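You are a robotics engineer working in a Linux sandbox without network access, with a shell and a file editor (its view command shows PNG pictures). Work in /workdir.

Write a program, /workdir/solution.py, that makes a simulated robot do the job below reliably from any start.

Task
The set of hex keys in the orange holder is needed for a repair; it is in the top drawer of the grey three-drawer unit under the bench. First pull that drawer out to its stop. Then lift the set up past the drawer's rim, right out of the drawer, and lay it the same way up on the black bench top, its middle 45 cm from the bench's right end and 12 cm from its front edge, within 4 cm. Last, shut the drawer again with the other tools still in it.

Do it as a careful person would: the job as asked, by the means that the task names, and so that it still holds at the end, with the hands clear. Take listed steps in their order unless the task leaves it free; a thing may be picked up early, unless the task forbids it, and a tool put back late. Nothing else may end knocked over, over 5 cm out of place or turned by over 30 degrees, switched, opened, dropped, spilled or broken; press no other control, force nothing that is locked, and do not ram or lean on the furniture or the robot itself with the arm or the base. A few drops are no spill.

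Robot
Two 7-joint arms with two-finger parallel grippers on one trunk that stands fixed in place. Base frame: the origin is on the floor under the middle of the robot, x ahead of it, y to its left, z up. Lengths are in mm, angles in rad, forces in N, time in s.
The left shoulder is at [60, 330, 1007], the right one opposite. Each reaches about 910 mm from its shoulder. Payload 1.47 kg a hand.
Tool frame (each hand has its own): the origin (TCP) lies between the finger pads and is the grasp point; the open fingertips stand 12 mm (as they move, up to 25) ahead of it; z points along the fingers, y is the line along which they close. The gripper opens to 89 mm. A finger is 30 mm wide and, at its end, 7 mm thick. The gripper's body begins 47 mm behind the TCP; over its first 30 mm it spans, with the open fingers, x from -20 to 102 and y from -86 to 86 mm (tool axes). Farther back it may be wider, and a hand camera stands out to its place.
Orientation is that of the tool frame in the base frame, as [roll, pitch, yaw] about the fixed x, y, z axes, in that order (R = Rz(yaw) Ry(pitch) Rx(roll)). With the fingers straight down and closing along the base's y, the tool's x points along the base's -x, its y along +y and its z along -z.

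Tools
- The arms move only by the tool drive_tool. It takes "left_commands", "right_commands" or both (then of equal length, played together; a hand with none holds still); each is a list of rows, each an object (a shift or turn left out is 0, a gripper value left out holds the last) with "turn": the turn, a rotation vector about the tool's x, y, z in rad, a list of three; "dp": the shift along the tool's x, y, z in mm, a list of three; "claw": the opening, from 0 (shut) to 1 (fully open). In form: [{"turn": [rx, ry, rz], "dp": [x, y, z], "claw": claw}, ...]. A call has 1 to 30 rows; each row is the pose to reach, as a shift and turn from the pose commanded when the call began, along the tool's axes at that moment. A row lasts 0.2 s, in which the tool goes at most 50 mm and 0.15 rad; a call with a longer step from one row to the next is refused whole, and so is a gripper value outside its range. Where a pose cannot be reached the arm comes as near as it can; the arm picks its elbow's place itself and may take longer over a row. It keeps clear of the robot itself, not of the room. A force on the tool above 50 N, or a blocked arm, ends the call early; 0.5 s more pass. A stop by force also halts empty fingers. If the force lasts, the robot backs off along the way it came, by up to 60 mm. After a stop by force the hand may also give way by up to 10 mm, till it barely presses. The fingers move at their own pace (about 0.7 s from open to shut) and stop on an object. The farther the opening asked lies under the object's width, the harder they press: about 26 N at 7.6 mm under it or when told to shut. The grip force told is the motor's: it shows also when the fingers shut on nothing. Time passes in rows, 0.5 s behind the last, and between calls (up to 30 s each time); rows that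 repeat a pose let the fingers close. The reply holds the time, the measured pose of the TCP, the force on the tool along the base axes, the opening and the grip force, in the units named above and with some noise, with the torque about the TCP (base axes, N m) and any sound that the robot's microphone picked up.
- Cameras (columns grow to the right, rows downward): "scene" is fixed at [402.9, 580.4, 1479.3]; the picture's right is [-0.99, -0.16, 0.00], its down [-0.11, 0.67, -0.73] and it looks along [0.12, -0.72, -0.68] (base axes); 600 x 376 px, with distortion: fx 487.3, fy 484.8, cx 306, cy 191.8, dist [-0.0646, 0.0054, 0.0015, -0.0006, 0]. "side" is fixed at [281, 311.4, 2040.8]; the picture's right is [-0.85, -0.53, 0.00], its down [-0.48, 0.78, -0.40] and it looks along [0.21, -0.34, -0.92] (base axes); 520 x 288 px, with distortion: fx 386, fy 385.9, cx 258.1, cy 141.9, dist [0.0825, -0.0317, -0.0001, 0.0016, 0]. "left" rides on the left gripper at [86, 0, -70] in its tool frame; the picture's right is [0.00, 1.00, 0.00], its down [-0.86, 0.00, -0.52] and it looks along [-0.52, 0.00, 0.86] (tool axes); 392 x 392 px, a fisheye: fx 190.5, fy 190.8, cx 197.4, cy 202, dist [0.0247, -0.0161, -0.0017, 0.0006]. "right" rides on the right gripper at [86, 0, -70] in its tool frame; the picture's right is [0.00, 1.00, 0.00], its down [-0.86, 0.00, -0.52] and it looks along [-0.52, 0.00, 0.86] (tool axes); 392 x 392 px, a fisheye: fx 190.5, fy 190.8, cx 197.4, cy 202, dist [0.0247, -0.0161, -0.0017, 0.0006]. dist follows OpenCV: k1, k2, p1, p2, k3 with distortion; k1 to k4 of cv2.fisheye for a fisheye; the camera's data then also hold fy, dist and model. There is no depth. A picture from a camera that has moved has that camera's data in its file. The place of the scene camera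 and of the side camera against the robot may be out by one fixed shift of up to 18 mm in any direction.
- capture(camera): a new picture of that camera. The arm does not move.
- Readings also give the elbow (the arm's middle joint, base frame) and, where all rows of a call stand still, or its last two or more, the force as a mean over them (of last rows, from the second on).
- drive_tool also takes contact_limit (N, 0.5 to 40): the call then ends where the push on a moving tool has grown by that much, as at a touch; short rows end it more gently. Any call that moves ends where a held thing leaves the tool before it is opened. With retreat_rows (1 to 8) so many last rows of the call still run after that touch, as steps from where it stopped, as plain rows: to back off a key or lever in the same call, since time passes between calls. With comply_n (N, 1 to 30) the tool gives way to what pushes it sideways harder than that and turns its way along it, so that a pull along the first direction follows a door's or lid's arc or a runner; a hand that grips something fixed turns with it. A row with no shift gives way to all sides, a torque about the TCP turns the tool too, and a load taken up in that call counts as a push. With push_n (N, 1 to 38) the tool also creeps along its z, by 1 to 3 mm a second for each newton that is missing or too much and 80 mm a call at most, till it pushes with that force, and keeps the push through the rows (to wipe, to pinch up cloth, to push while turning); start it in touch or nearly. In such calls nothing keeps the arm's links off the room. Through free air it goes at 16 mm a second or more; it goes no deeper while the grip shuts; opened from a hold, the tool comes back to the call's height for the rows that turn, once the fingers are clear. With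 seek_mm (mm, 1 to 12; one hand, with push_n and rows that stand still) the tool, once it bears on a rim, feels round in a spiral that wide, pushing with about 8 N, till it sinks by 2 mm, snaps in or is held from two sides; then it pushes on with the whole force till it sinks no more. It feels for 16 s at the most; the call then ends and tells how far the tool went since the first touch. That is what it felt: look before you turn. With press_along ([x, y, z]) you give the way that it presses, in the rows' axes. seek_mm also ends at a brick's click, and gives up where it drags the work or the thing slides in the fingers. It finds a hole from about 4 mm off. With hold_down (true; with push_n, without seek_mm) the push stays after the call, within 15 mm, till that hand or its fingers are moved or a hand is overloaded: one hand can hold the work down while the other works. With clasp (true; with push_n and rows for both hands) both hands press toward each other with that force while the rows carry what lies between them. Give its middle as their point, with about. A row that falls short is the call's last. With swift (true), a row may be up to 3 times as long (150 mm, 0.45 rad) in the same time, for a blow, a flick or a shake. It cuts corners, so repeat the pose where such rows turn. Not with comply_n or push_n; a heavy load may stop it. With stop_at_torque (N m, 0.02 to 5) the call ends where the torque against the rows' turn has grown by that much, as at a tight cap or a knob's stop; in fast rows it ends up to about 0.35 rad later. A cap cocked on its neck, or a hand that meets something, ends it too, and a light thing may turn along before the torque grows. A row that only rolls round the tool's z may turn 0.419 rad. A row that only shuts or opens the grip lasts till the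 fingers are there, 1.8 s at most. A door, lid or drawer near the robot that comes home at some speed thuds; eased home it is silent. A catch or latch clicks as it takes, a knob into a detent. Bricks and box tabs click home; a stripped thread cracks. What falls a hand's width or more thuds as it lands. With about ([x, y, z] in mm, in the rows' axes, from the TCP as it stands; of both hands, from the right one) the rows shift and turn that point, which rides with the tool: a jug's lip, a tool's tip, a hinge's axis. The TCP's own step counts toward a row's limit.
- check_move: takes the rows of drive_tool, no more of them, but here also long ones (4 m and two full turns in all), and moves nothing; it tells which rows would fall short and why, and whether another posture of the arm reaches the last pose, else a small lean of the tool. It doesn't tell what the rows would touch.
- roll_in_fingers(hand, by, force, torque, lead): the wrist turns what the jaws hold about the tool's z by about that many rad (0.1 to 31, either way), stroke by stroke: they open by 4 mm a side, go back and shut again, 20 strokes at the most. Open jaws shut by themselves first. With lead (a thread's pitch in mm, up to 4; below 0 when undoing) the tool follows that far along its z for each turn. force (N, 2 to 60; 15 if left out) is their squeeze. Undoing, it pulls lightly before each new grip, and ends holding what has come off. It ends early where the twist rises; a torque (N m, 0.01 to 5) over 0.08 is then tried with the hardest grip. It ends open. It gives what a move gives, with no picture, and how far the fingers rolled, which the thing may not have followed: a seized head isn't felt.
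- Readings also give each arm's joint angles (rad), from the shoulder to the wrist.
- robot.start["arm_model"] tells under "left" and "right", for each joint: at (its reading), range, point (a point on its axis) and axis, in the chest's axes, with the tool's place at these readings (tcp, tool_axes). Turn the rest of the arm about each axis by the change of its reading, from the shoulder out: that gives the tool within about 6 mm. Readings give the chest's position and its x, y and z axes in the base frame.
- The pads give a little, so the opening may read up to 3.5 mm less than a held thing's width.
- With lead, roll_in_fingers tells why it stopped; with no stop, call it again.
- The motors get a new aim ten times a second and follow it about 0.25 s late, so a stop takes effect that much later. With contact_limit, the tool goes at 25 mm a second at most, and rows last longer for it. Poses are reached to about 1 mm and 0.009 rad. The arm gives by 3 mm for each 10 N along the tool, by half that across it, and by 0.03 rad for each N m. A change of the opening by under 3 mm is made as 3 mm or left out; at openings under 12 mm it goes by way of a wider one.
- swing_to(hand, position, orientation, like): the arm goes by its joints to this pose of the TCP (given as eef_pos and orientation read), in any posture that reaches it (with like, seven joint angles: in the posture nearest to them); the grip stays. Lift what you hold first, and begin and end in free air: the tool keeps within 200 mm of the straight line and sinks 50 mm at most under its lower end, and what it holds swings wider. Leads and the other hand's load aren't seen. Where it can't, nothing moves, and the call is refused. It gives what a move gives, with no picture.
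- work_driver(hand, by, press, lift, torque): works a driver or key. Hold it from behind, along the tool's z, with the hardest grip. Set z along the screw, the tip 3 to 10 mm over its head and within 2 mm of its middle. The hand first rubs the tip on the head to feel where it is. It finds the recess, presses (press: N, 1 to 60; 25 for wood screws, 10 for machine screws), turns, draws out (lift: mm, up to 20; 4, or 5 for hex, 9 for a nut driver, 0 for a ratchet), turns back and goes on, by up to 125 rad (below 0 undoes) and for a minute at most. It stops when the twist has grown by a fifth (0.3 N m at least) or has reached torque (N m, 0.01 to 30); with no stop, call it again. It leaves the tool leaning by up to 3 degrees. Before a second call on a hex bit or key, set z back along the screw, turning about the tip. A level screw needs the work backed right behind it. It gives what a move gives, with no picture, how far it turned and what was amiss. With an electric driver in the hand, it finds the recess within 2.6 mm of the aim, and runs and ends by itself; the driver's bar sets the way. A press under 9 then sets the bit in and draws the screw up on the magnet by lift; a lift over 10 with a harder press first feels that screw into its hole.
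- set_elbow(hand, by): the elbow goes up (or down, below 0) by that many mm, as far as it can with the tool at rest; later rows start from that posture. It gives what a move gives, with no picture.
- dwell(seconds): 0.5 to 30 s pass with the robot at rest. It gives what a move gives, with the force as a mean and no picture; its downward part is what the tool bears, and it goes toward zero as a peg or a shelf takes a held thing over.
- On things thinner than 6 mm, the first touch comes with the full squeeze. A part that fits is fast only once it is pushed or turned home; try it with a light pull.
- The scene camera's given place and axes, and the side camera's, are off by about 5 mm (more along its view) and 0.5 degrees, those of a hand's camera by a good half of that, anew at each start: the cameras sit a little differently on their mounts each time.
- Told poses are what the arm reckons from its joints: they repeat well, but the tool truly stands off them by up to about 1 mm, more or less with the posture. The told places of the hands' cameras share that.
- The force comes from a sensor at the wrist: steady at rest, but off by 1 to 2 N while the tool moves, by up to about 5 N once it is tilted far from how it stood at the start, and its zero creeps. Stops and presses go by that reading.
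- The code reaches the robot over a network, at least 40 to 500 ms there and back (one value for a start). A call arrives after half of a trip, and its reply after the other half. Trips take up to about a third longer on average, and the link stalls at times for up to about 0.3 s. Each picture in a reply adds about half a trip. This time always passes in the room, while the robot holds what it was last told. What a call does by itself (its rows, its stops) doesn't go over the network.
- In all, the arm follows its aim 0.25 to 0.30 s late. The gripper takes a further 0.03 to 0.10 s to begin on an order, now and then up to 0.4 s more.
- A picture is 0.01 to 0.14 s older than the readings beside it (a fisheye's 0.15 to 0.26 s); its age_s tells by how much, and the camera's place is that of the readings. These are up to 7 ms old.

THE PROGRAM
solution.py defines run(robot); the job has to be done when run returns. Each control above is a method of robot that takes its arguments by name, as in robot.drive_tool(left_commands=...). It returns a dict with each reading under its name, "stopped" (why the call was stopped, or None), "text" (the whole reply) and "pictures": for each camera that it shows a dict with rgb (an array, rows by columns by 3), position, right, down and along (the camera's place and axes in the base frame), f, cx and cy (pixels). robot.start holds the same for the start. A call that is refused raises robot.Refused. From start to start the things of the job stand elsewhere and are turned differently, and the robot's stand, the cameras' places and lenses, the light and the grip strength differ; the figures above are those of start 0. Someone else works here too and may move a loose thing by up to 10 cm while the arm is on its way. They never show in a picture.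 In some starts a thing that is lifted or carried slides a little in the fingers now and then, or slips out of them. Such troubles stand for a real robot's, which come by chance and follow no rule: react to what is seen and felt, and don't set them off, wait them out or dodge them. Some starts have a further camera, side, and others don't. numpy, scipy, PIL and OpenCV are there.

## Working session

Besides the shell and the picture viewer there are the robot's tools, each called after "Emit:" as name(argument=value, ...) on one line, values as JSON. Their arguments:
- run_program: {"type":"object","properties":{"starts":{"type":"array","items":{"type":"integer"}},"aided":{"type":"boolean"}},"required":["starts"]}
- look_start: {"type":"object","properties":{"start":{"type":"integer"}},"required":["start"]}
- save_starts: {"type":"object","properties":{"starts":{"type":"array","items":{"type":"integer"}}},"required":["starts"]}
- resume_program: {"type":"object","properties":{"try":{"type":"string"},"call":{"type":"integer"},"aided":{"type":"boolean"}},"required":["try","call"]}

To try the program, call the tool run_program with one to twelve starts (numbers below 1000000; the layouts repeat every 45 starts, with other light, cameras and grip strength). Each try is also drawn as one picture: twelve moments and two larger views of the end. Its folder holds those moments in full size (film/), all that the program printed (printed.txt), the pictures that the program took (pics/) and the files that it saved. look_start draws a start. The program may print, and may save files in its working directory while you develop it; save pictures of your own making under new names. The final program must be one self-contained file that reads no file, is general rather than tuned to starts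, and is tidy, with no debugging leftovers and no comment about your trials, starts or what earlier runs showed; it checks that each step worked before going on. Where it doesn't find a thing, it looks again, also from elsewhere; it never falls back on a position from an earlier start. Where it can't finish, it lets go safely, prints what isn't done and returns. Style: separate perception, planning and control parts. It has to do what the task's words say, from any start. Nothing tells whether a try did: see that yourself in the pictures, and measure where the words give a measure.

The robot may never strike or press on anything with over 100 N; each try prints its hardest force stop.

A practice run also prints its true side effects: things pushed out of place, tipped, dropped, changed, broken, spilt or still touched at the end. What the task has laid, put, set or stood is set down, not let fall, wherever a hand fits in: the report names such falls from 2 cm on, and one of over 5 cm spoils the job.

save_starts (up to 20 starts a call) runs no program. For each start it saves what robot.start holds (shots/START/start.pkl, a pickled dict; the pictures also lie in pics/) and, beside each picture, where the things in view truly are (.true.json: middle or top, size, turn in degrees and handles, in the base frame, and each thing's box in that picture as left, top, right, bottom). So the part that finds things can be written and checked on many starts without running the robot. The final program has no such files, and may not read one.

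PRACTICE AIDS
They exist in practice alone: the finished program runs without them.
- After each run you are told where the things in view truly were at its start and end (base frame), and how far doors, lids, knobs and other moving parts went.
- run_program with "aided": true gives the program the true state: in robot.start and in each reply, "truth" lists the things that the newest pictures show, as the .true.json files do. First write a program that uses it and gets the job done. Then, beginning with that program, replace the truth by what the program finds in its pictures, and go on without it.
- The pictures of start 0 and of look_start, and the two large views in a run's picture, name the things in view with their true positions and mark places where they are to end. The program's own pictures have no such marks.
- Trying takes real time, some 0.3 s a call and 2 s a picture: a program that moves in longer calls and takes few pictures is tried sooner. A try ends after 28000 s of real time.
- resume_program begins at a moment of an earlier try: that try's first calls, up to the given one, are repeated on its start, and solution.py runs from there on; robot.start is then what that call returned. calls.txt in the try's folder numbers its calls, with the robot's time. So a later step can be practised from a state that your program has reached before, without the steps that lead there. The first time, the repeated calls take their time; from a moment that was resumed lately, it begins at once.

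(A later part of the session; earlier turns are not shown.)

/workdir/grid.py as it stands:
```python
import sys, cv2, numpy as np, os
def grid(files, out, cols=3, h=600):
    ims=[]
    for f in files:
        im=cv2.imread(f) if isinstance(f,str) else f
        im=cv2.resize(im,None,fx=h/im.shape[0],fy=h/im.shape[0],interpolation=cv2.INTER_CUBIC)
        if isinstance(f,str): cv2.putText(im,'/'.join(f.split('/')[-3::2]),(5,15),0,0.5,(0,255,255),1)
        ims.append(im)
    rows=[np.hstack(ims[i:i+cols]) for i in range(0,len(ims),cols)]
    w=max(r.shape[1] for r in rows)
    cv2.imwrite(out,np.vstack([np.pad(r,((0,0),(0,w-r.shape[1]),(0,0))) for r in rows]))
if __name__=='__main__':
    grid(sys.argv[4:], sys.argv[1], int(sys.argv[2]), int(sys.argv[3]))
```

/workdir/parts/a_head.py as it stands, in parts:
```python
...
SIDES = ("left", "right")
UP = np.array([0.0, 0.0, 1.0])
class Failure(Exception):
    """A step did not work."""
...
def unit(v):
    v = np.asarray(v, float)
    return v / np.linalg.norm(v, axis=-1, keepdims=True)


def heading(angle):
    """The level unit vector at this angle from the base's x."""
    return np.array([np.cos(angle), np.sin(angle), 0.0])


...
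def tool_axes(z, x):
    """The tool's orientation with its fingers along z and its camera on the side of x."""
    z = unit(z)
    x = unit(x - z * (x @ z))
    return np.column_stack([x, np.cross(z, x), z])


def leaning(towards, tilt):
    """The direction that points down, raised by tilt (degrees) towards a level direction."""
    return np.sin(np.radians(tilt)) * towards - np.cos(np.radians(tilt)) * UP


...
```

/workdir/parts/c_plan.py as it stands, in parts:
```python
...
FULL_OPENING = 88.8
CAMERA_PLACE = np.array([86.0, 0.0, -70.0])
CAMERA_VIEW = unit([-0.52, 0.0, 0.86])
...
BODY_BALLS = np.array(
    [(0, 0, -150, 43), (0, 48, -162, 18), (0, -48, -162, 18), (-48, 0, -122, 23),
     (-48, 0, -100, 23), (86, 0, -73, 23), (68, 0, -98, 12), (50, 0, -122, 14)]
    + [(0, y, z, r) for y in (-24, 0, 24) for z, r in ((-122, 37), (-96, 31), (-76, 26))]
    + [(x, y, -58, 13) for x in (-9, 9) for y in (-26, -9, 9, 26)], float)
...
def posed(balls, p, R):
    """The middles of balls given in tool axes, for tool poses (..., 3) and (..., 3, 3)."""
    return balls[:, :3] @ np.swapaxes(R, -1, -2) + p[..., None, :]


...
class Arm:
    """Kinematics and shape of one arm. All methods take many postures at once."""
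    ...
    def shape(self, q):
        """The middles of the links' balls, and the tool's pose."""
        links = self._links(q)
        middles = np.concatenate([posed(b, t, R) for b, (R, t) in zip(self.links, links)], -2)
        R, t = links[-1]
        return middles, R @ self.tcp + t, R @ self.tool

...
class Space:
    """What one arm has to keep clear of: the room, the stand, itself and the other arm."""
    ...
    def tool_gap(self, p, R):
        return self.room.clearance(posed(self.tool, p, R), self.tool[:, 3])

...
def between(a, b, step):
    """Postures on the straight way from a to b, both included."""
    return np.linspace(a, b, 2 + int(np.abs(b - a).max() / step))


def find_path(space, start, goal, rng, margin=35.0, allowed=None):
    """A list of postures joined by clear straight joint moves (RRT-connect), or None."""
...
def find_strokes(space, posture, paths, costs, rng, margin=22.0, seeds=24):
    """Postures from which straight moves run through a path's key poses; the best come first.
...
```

```bash
cd /workdir; cat > parts/x_explore.py <<'E'
import pickle
class Hand:
    def __init__(s, rig, side): s.rig=rig; s.side=side; s.arm=Arm(rig.robot.start,side); s.aim=s.pose()
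    def rd(s,k): return np.array(s.rig.last[f'{s.side}_{k}'])
    def pose(s): return s.rd('eef_pos'), Rotation.from_euler('xyz', s.rd('orientation')).as_matrix()
    def q(s): return s.rd('joint angles')
    def log(s,t):
        r=s.rig.last; h=s.side
        print(t,h, r['time'], r[h+'_eef_pos'], 'F',r[h+'_contact_force'],'T',r[h+'_ft_torque'], r[h+'_opening'], r[h+'_gripper_force'], r[h+'_joint angles'], [l for l in r['text'].split('\n') if not l.startswith(('left','right','chest','time'))], [t.get('now') for t in r['truth'] if 'top drawer' in t['name']])
    def space(s,room,opening=None):
        o=s.rig.hands['left' if s.side=='right' else 'right']
        m,p,R=o.arm.shape(o.q()); t=np.vstack([BODY_BALLS[:8],[(0,0,-100,52),(0,55,-45,35),(0,-55,-45,35),(0,45,0,22),(0,-45,0,22)]])
        return Space(s.arm,room,np.vstack([np.c_[m,o.arm.radii],np.c_[posed(t,p,R),t[:,3]]]),float(s.rd('opening')) if opening is None else opening)
    def go(s,room,q):
        path=find_path(s.space(room),s.q(),q,s.rig.rng)
        for a,b in zip(path,path[1:]):
            for w in between(a,b,0.8)[1:]:
                p,R=s.arm.pose(w)
                s.rig.last=s.rig.robot.swing_to(hand=s.side,position=p.tolist(),orientation=Rotation.from_matrix(R).as_euler('xyz').tolist(),like=w.tolist()); s.aim=p,R
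                print('swing dev',np.abs(s.q()-w).max().round(3), s.rig.last['time'], s.rig.last['stopped'])
                if s.rig.last['stopped']: raise Failure('hit')
    def move(s,p,R=None,step=25,**k):
        p0,R0=s.aim; R=R0 if R is None else R
        dp=R0.T@(np.array(p)-p0); w=Rotation.from_matrix(R0.T@R).as_rotvec()
        n=int(max(1,np.ceil(np.linalg.norm(dp)/step),np.ceil(np.linalg.norm(w)/.12)))
        rows=[{'dp':list(dp*i/n),'turn':list(w*i/n)} for i in range(1,n+1)]
        s.rig.last=s.rig.robot.drive_tool(**{s.side+'_commands':rows},**k); s.log('move')
        s.aim=s.pose() if s.rig.last['stopped'] or 'comply_n' in k else (np.array(p),R)
    def claw(s,w):
        s.rig.last=s.rig.robot.drive_tool(**{s.side+'_commands':[{'claw':w/FULL_OPENING}]}); s.log('claw')
    def stroke(s,room,paths,costs=None,**k):
        st=find_strokes(s.space(room),s.q(),paths,np.zeros(len(paths)) if costs is None else costs,s.rig.rng,**k)[0]
        s.go(room,st.first); return paths[st.index]
    def look(s,room,eye,target,downs):
        paths=[]
        for d in downs:
            C=tool_axes(target-eye,d); T=tool_axes(CAMERA_VIEW,np.array([-1.,0,0])); R=C@T.T
            paths.append([(eye-R@CAMERA_PLACE,R)])
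        sp=s.space(room); paths=[p for p in paths if sp.tool_gap(*p[0])>20]
        s.stroke(room,paths); return s.snap()
    def snap(s):
        s.rig.last=s.rig.robot.dwell(seconds=.5)
        return s.rig.robot.capture(camera=s.side)
class Rig:
    def __init__(s,robot):
        s.robot=robot; s.last=robot.start; s.rng=np.random.default_rng(0); s.hands={k:Hand(s,k) for k in SIDES}
def room(h,yaw,out=0,front=True):
    B=[((-22,-385,190),(800,2000,230)),((10,-385,120),(800,2000,200)),((52,-212,-570),(550,212,92)),((10,-385,-570),(90,-280,200)),((170,-385,200),(800,2000,330)),((350,-385,200),(800,2000,520))]
    if front: B+=[((35-out,-207,-68),(60,207,66)),((-6-out,-85,-6),(35-out,85,6))]
    return [(h,yaw,a,b) for a,b in B]
def run(robot):
    t=[t for t in robot.start['truth'] if 'top drawer' in t['name']][0]
    h=np.array(t['handles'][0]); inw=-unit(t['axis']); yaw=np.arctan2(inw[1],inw[0]); left=np.cross(UP,inw)
    rig=Rig(robot); a=min(rig.hands.values(),key=lambda x:np.linalg.norm(x.arm.shoulder-h)); b=[x for x in rig.hands.values() if x is not a][0]
    a.claw(32)
    paths=[]
    for tilt,roll,off in itertools.product((55,),(1,-1),(-30,0,30)):
        z=leaning(inw,tilt); R=tool_axes(z,roll*left); g=h+off*left-9*z
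        paths.append([(g-60*z,R),(g,R),(g-180*inw,R),(g-180*inw-50*z,R)])
    P=a.stroke(room(h,yaw),paths); a.snap()
    a.move(*P[1],contact_limit=8); a.snap(); a.claw(0); a.snap(); p=P[1][0]
    a.move(p-6*inw,step=2); a.move(p-15*inw,step=3); a.move(p-40*inw,step=5); a.move(p-100*inw,step=8); a.move(*P[2],step=8)
    robot.capture(camera='scene'); robot.capture(camera='side')
    a.claw(32); a.move(*P[3]); a.claw(50)
    dirs=[heading(yaw+k*np.pi/4) for k in range(8)]
    rm=room(h,yaw,180)
    a.look(rm,h-140*inw+UP*260,h-140*inw,dirs)
    a.look(rm,h-200*inw+UP*230+120*left,h-120*inw,dirs)
    paths=[]
    for tilt,roll,off in itertools.product((0,),(1,-1),(-120,-60,0,60,120)):
        z=leaning(inw,tilt); R=tool_axes(z,roll*left); g=h+off*left+46*inw+72*UP
        paths.append([(g-180*inw-60*z,R),(g-180*inw,R),(g-465*inw,R),(g-465*inw-60*z,R)])
    P=a.stroke(rm,paths); a.snap()
    a.move(*P[1],contact_limit=8); a.claw(0); a.snap(); p=P[1][0]
    a.move(p-230*inw,step=10); a.move(p-260*inw,step=4,contact_limit=12);a.move(p-290*inw,step=3,contact_limit=12)
    robot.capture(camera='scene'); robot.capture(camera='side')
    a.claw(50); a.move(a.aim[0]+UP*60); a.claw(88.8)
    rm=room(h,yaw,455)
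    a.look(rm,h-230*inw+UP*330,h-200*inw-50*UP,dirs)
    a.look(rm,h-260*inw+UP*200+120*left,h-200*inw-50*UP,dirs)
    r=a.look(rm,h-260*inw+UP*200-120*left,h-200*inw-50*UP,dirs)
    for t in r['truth']: print(t)
    robot.capture(camera='scene'); robot.capture(camera='side')
E
cat parts/a_head.py parts/c_plan.py parts/x_explore.py > solution.py
```

```text
(no output)
```

Emit:
run_program(starts=[0], aided=true)

```text
start 0: the program ran to its end; ended at 77 s after 64 calls; force stops 0; side effects: hex key set was dragged, not carried; picture: runs/005_start0/film.png
truly, at the start (base frame, mm): top drawer unit drawer middle [981.0, -70.0, 554.0], slid to 0.0 (shut 0.0, open 455.0); right bench end top [870.0, -200.0, 800.0], turned -90.0 degrees
truly, at the end (base frame, mm): top drawer unit drawer middle [526.0, -70.0, 554.0], slid to 455.0 (shut 0.0, open 455.0); hex key set middle [459.0, -43.0, 551.0], turned -104.0 degrees; right bench end top [870.0, -200.0, 800.0], turned -90.0 degrees; insulating tape middle [584.0, -135.0, 547.0], turned -80.0 degrees; pliers middle [656.0, -121.0, 545.0], turned -90.0 degrees; repair ticket middle [820.0, -280.0, 800.0], turned -85.0 degrees
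truly, parts that move: top drawer unit drawer slides from 0 (shut) to 455 (open) mm: 0 at the start, 0 to 455 on the way, 455 at the end; middle drawer unit drawer slides from 0 (shut) to 455 (open) mm: 0 at the start, 0 to 0 on the way, 0 at the end; charge button slides from 0 (shut) to 2 (open) mm: -0 at the start, -0 to -0 on the way, -0 at the end
ng dev 0.023 39.5 None
swing dev 0.011 42.6 None
move right 46.7 [608.2, -9.3, 642.0] F [0.0, -0.2, 0.5] T [0.04, -0.02, 0.01] 50.4 0.0 [0.065, 1.22, 0.663, 1.335, -0.85, 0.881, -0.616] [] [177.0]
claw right 47.9 [609.6, -9.7, 642.4] F [2.6, 1.2, -0.1] T [-0.2, 0.1, -0.01] 17.9 25.8 [0.063, 1.22, 0.663, 1.333, -0.85, 0.88, -0.616] [] [179.1]
move right 54.2 [380.4, -10.1, 642.7] F [3.8, 0.5, 0.3] T [0.22, -0.18, 0.03] 17.9 25.9 [0.061, 0.843, 0.627, 2.152, -1.114, 0.511, -0.009] [] [408.1]
move right 56.4 [350.9, -9.9, 642.6] F [4.4, -0.1, 0.7] T [0.23, -0.1, -0.01] 17.9 26.1 [0.093, 0.81, 0.618, 2.218, -1.147, 0.478, 0.075] [] [437.5]
move right 59.1 [333.3, -9.9, 642.8] F [0.8, 0.2, 0.0] T [0.06, -0.17, 0.04] 17.9 26.3 [0.106, 0.794, 0.618, 2.257, -1.19, 0.464, 0.145] ["stopped in row 10 (right hand): the force on the tool changed by as much as was asked; the commanded pose now lies on the row's line, as far along as the tool got"] [455.0]
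claw right 60.4 [333.0, -9.9, 641.5] F [0.1, -0.1, 0.2] T [0.02, 0.01, 0.0] 49.9 0.1 [0.103, 0.801, 0.623, 2.251, -1.178, 0.469, 0.131] [] [455.0]
move right 61.6 [333.4, -10.5, 702.3] F [0.3, 0.0, -0.4] T [0.0, 0.03, 0.01] 49.9 0.1 [-0.031, 0.639, 0.796, 2.339, -0.977, 0.539, -0.012] [] [455.0]
claw right 62.9 [333.5, -10.1, 702.1] F [-0.1, 0.0, 0.0] T [0.0, -0.02, 0.0] 88.8 0.1 [-0.031, 0.639, 0.796, 2.337, -0.977, 0.541, -0.012] [] [455.0]
swing dev 0.004 64.2 None
swing dev 0.022 65.5 None
swing dev 0.007 68.0 None
swing dev 0.007 70.2 None
swing dev 0.01 71.3 None
swing dev 0.025 72.9 None
swing dev 0.034 74.4 None
swing dev 0.022 75.3 None
{'name': 'top drawer unit drawer', 'centre': [526.0, -70.0, 554.0], 'handles': [[287.0, -70.0, 570.0]], 'moves': 'slides', 'axis': [-1.0, 0.0, 0.0], 'now': 455.0, 'shut_open': [0.0, 455.0]}
{'name': 'hex key set', 'centre': [459.0, -43.0, 551.0], 'size': [105.0, 36.0, 28.0], 'yaw': -104.0, 'tilt': 0, 'foot_top_z': [537.0, 565.0]}
{'name': 'right bench end', 'top': [870.0, -200.0, 800.0], 'size': [400.0, 220.0], 'yaw': -90.0}
{'name': 'insulating tape', 'centre': [584.0, -135.0, 547.0], 'size': [62.0, 62.0, 19.0], 'yaw': -80.0, 'tilt': 0, 'foot_top_z': [537.0, 556.0]}
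{'name': 'pliers', 'centre': [656.0, -121.0, 545.0], 'size': [173.0, 40.0, 16.0], 'yaw': -90.0, 'tilt': 1, 'foot_top_z': [535.0, 554.0], 'handles': [[664.0, -81.0, 544.0]]}
{'name': 'repair ticket', 'centre': [820.0, -280.0, 800.0], 'size': [127.0, 76.0, 0.0], 'yaw': -85.0, 'tilt': 0, 'foot_top_z': [800.0, 800.0]}
```

```bash
cd /workdir; head -32 runs/005_start0/printed.txt | cut -c1-260; python3 grid.py tmp/g.png 4 480 $(ls runs/005_start0/pics/*.png | sed -n '5,30p' | grep -v scene)
```

```text
claw right 1.2 [407.5, -218.9, 1064.5] F [0.1, -0.2, 0.0] T [0.02, 0.02, 0.0] 31.7 0.1 [1.363, -0.613, -0.782, 2.121, -0.419, 1.492, -2.426] [] [0.0]
swing dev 0.049 2.9 None
swing dev 0.045 4.2 None
swing dev 0.007 5.8 None
swing dev 0.022 7.0 None
swing dev 0.015 8.0 None
move right 12.3 [734.5, -40.7, 574.7] F [0.3, 0.0, -0.1] T [0.01, 0.02, 0.0] 31.7 0.2 [0.524, 1.44, -0.127, 1.056, -2.121, 0.387, -2.14] [] [0.0]
claw right 15.4 [734.1, -40.5, 574.6] F [-2.4, -0.1, 0.3] T [-0.16, 0.03, -0.12] 11.5 25.8 [0.525, 1.44, -0.127, 1.058, -2.121, 0.387, -2.142] [] [0.1]
move right 17.7 [732.6, -40.4, 574.8] F [8.4, 1.6, -2.8] T [0.02, 0.03, 0.09] 11.5 25.3 [0.531, 1.433, -0.131, 1.07, -2.136, 0.393, -2.122] [] [1.6]
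move right 18.9 [724.3, -40.3, 574.7] F [8.7, 2.0, -2.6] T [0.02, -0.04, 0.06] 11.5 26.1 [0.546, 1.408, -0.136, 1.119, -2.164, 0.41, -2.079] [] [9.7]
move right 20.5 [697.2, -40.4, 574.7] F [3.5, 0.0, -0.4] T [-0.14, -0.02, -0.09] 11.5 25.3 [0.593, 1.335, -0.141, 1.267, -2.227, 0.463, -1.972] [] [36.9]
move right 22.7 [636.8, -40.4, 575.0] F [3.1, -0.1, -0.3] T [-0.16, -0.01, -0.07] 11.5 25.5 [0.684, 1.215, -0.136, 1.536, -2.3, 0.583, -1.819] [] [96.9]
move right 25.3 [556.9, -40.5, 575.1] F [4.2, 0.2, -0.9] T [-0.02, -0.08, 0.04] 11.5 26.3 [0.778, 1.101, -0.094, 1.815, -2.304, 0.744, -1.707] [] [176.9]
claw right 27.5 [554.6, -39.8, 574.8] F [0.2, -0.1, -0.2] T [0.01, 0.0, 0.01] 32.3 0.0 [0.782, 1.1, -0.093, 1.819, -2.302, 0.745, -1.707] [] [177.0]
move right 28.5 [513.5, -40.1, 603.8] F [0.1, -0.1, 0.0] T [0.01, 0.0, 0.0] 32.3 0.1 [0.841, 0.969, -0.08, 2.0, -2.267, 0.796, -1.682] [] [177.0]
claw right 29.5 [513.6, -39.9, 603.8] F [0.1, -0.2, -0.2] T [0.02, -0.02, 0.02] 50.4 0.0 [0.843, 0.969, -0.08, 1.998, -2.267, 0.796, -1.682] [] [177.0]
swing dev 0.006 30.7 None
swing dev 0.022 32.9 None
swing dev 0.01 35.3 None
swing dev 0.042 36.9 None
swing dev 0.023 39.5 None
swing dev 0.011 42.6 None
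move right 46.7 [608.2, -9.3, 642.0] F [0.0, -0.2, 0.5] T [0.04, -0.02, 0.01] 50.4 0.0 [0.065, 1.22, 0.663, 1.335, -0.85, 0.881, -0.616] [] [177.0]
claw right 47.9 [609.6, -9.7, 642.4] F [2.6, 1.2, -0.1] T [-0.2, 0.1, -0.01] 17.9 25.8 [0.063, 1.22, 0.663, 1.333, -0.85, 0.88, -0.616] [] [179.1]
move right 54.2 [380.4, -10.1, 642.7] F [3.8, 0.5, 0.3] T [0.22, -0.18, 0.03] 17.9 25.9 [0.061, 0.843, 0.627, 2.152, -1.114, 0.511, -0.009] [] [408.1]
move right 56.4 [350.9, -9.9, 642.6] F [4.4, -0.1, 0.7] T [0.23, -0.1, -0.01] 17.9 26.1 [0.093, 0.81, 0.618, 2.218, -1.147, 0.478, 0.075] [] [437.5]
move right 59.1 [333.3, -9.9, 642.8] F [0.8, 0.2, 0.0] T [0.06, -0.17, 0.04] 17.9 26.3 [0.106, 0.794, 0.618, 2.257, -1.19, 0.464, 0.145] ["stopped in row 10 (right hand): the force on the tool changed by as much as was asked; the commanded pose now lies on the
claw right 60.4 [333.0, -9.9, 641.5] F [0.1, -0.1, 0.2] T [0.02, 0.01, 0.0] 49.9 0.1 [0.103, 0.801, 0.623, 2.251, -1.178, 0.469, 0.131] [] [455.0]
move right 61.6 [333.4, -10.5, 702.3] F [0.3, 0.0, -0.4] T [0.0, 0.03, 0.01] 49.9 0.1 [-0.031, 0.639, 0.796, 2.339, -0.977, 0.539, -0.012] [] [455.0]
claw right 62.9 [333.5, -10.1, 702.1] F [-0.1, 0.0, 0.0] T [0.0, -0.02, 0.0] 88.8 0.1 [-0.031, 0.639, 0.796, 2.337, -0.977, 0.541, -0.012] [] [455.0]
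swing dev 0.004 64.2 None
swing dev 0.022 65.5 None
```

View /workdir/tmp/g.png

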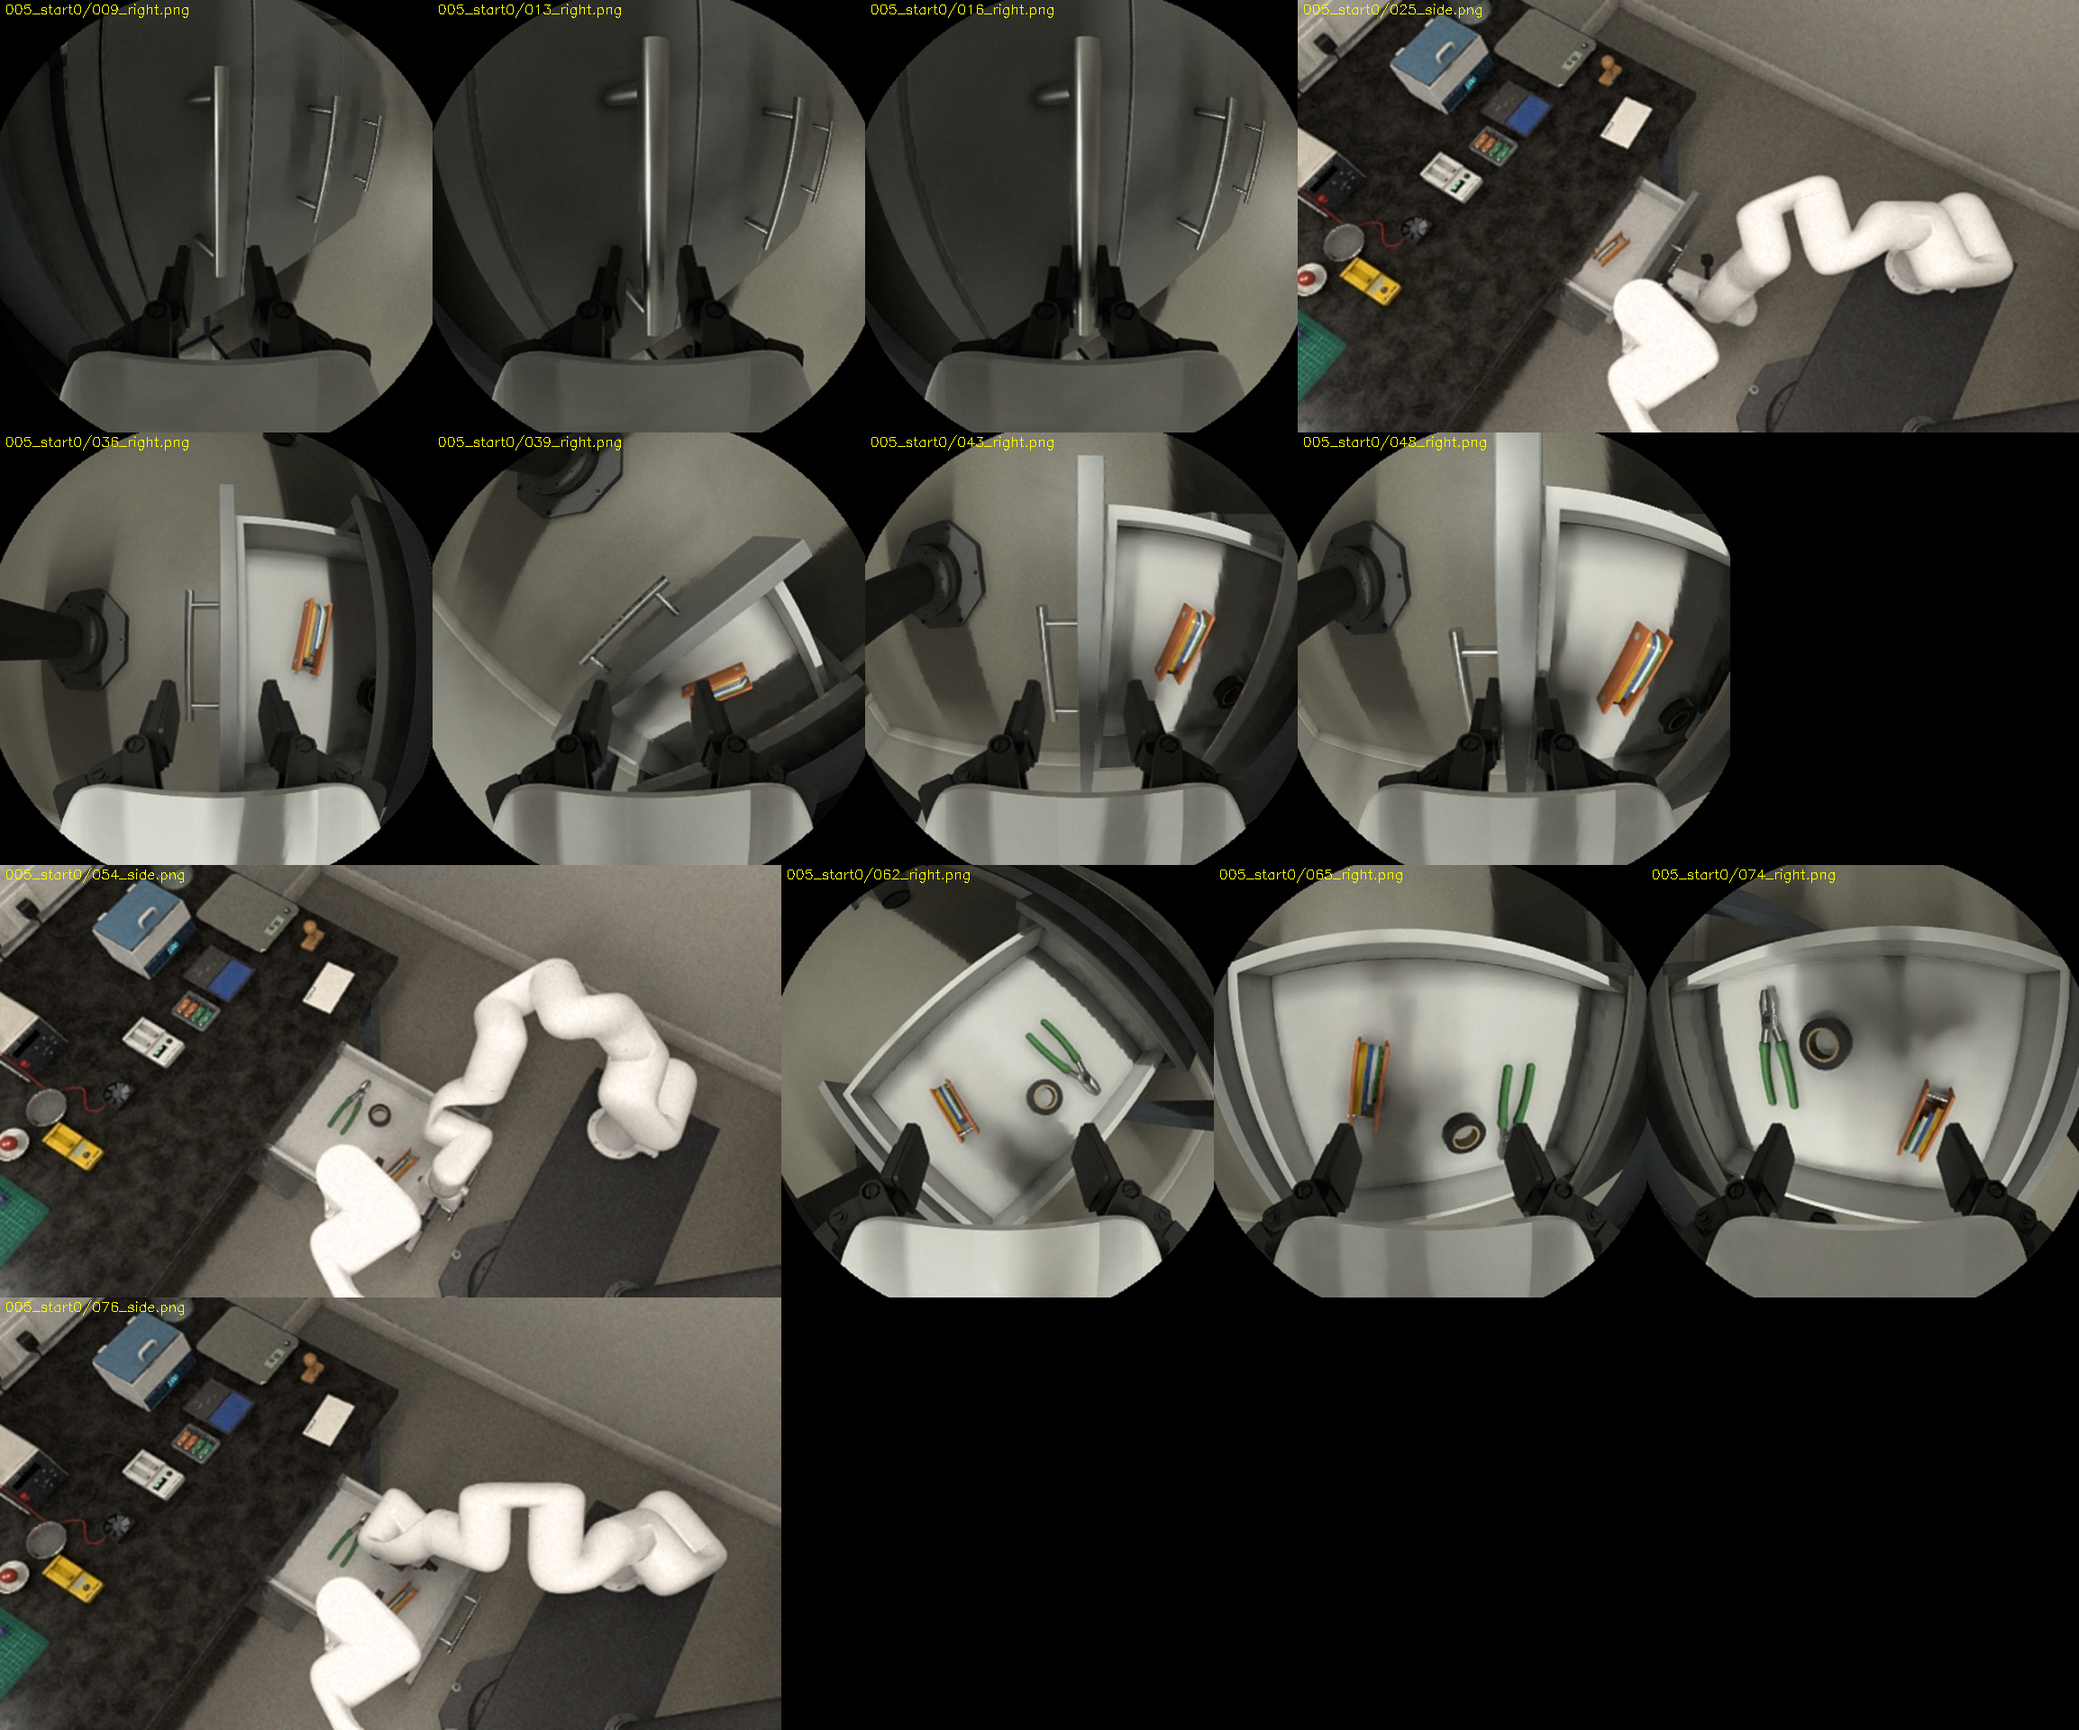

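```bash
cd /workdir; python3 grid.py tmp/g.png 3 784 runs/005_start0/pics/0{36,39,43,62,65,74}_right.png; python3 - <<'E'
import cv2
im=cv2.imread('/workdir/tmp/g.png'); cv2.imwrite('/workdir/tmp/g.png',cv2.resize(im,(1980,1320),interpolation=cv2.INTER_AREA))
E
```

```text
(no output)
```

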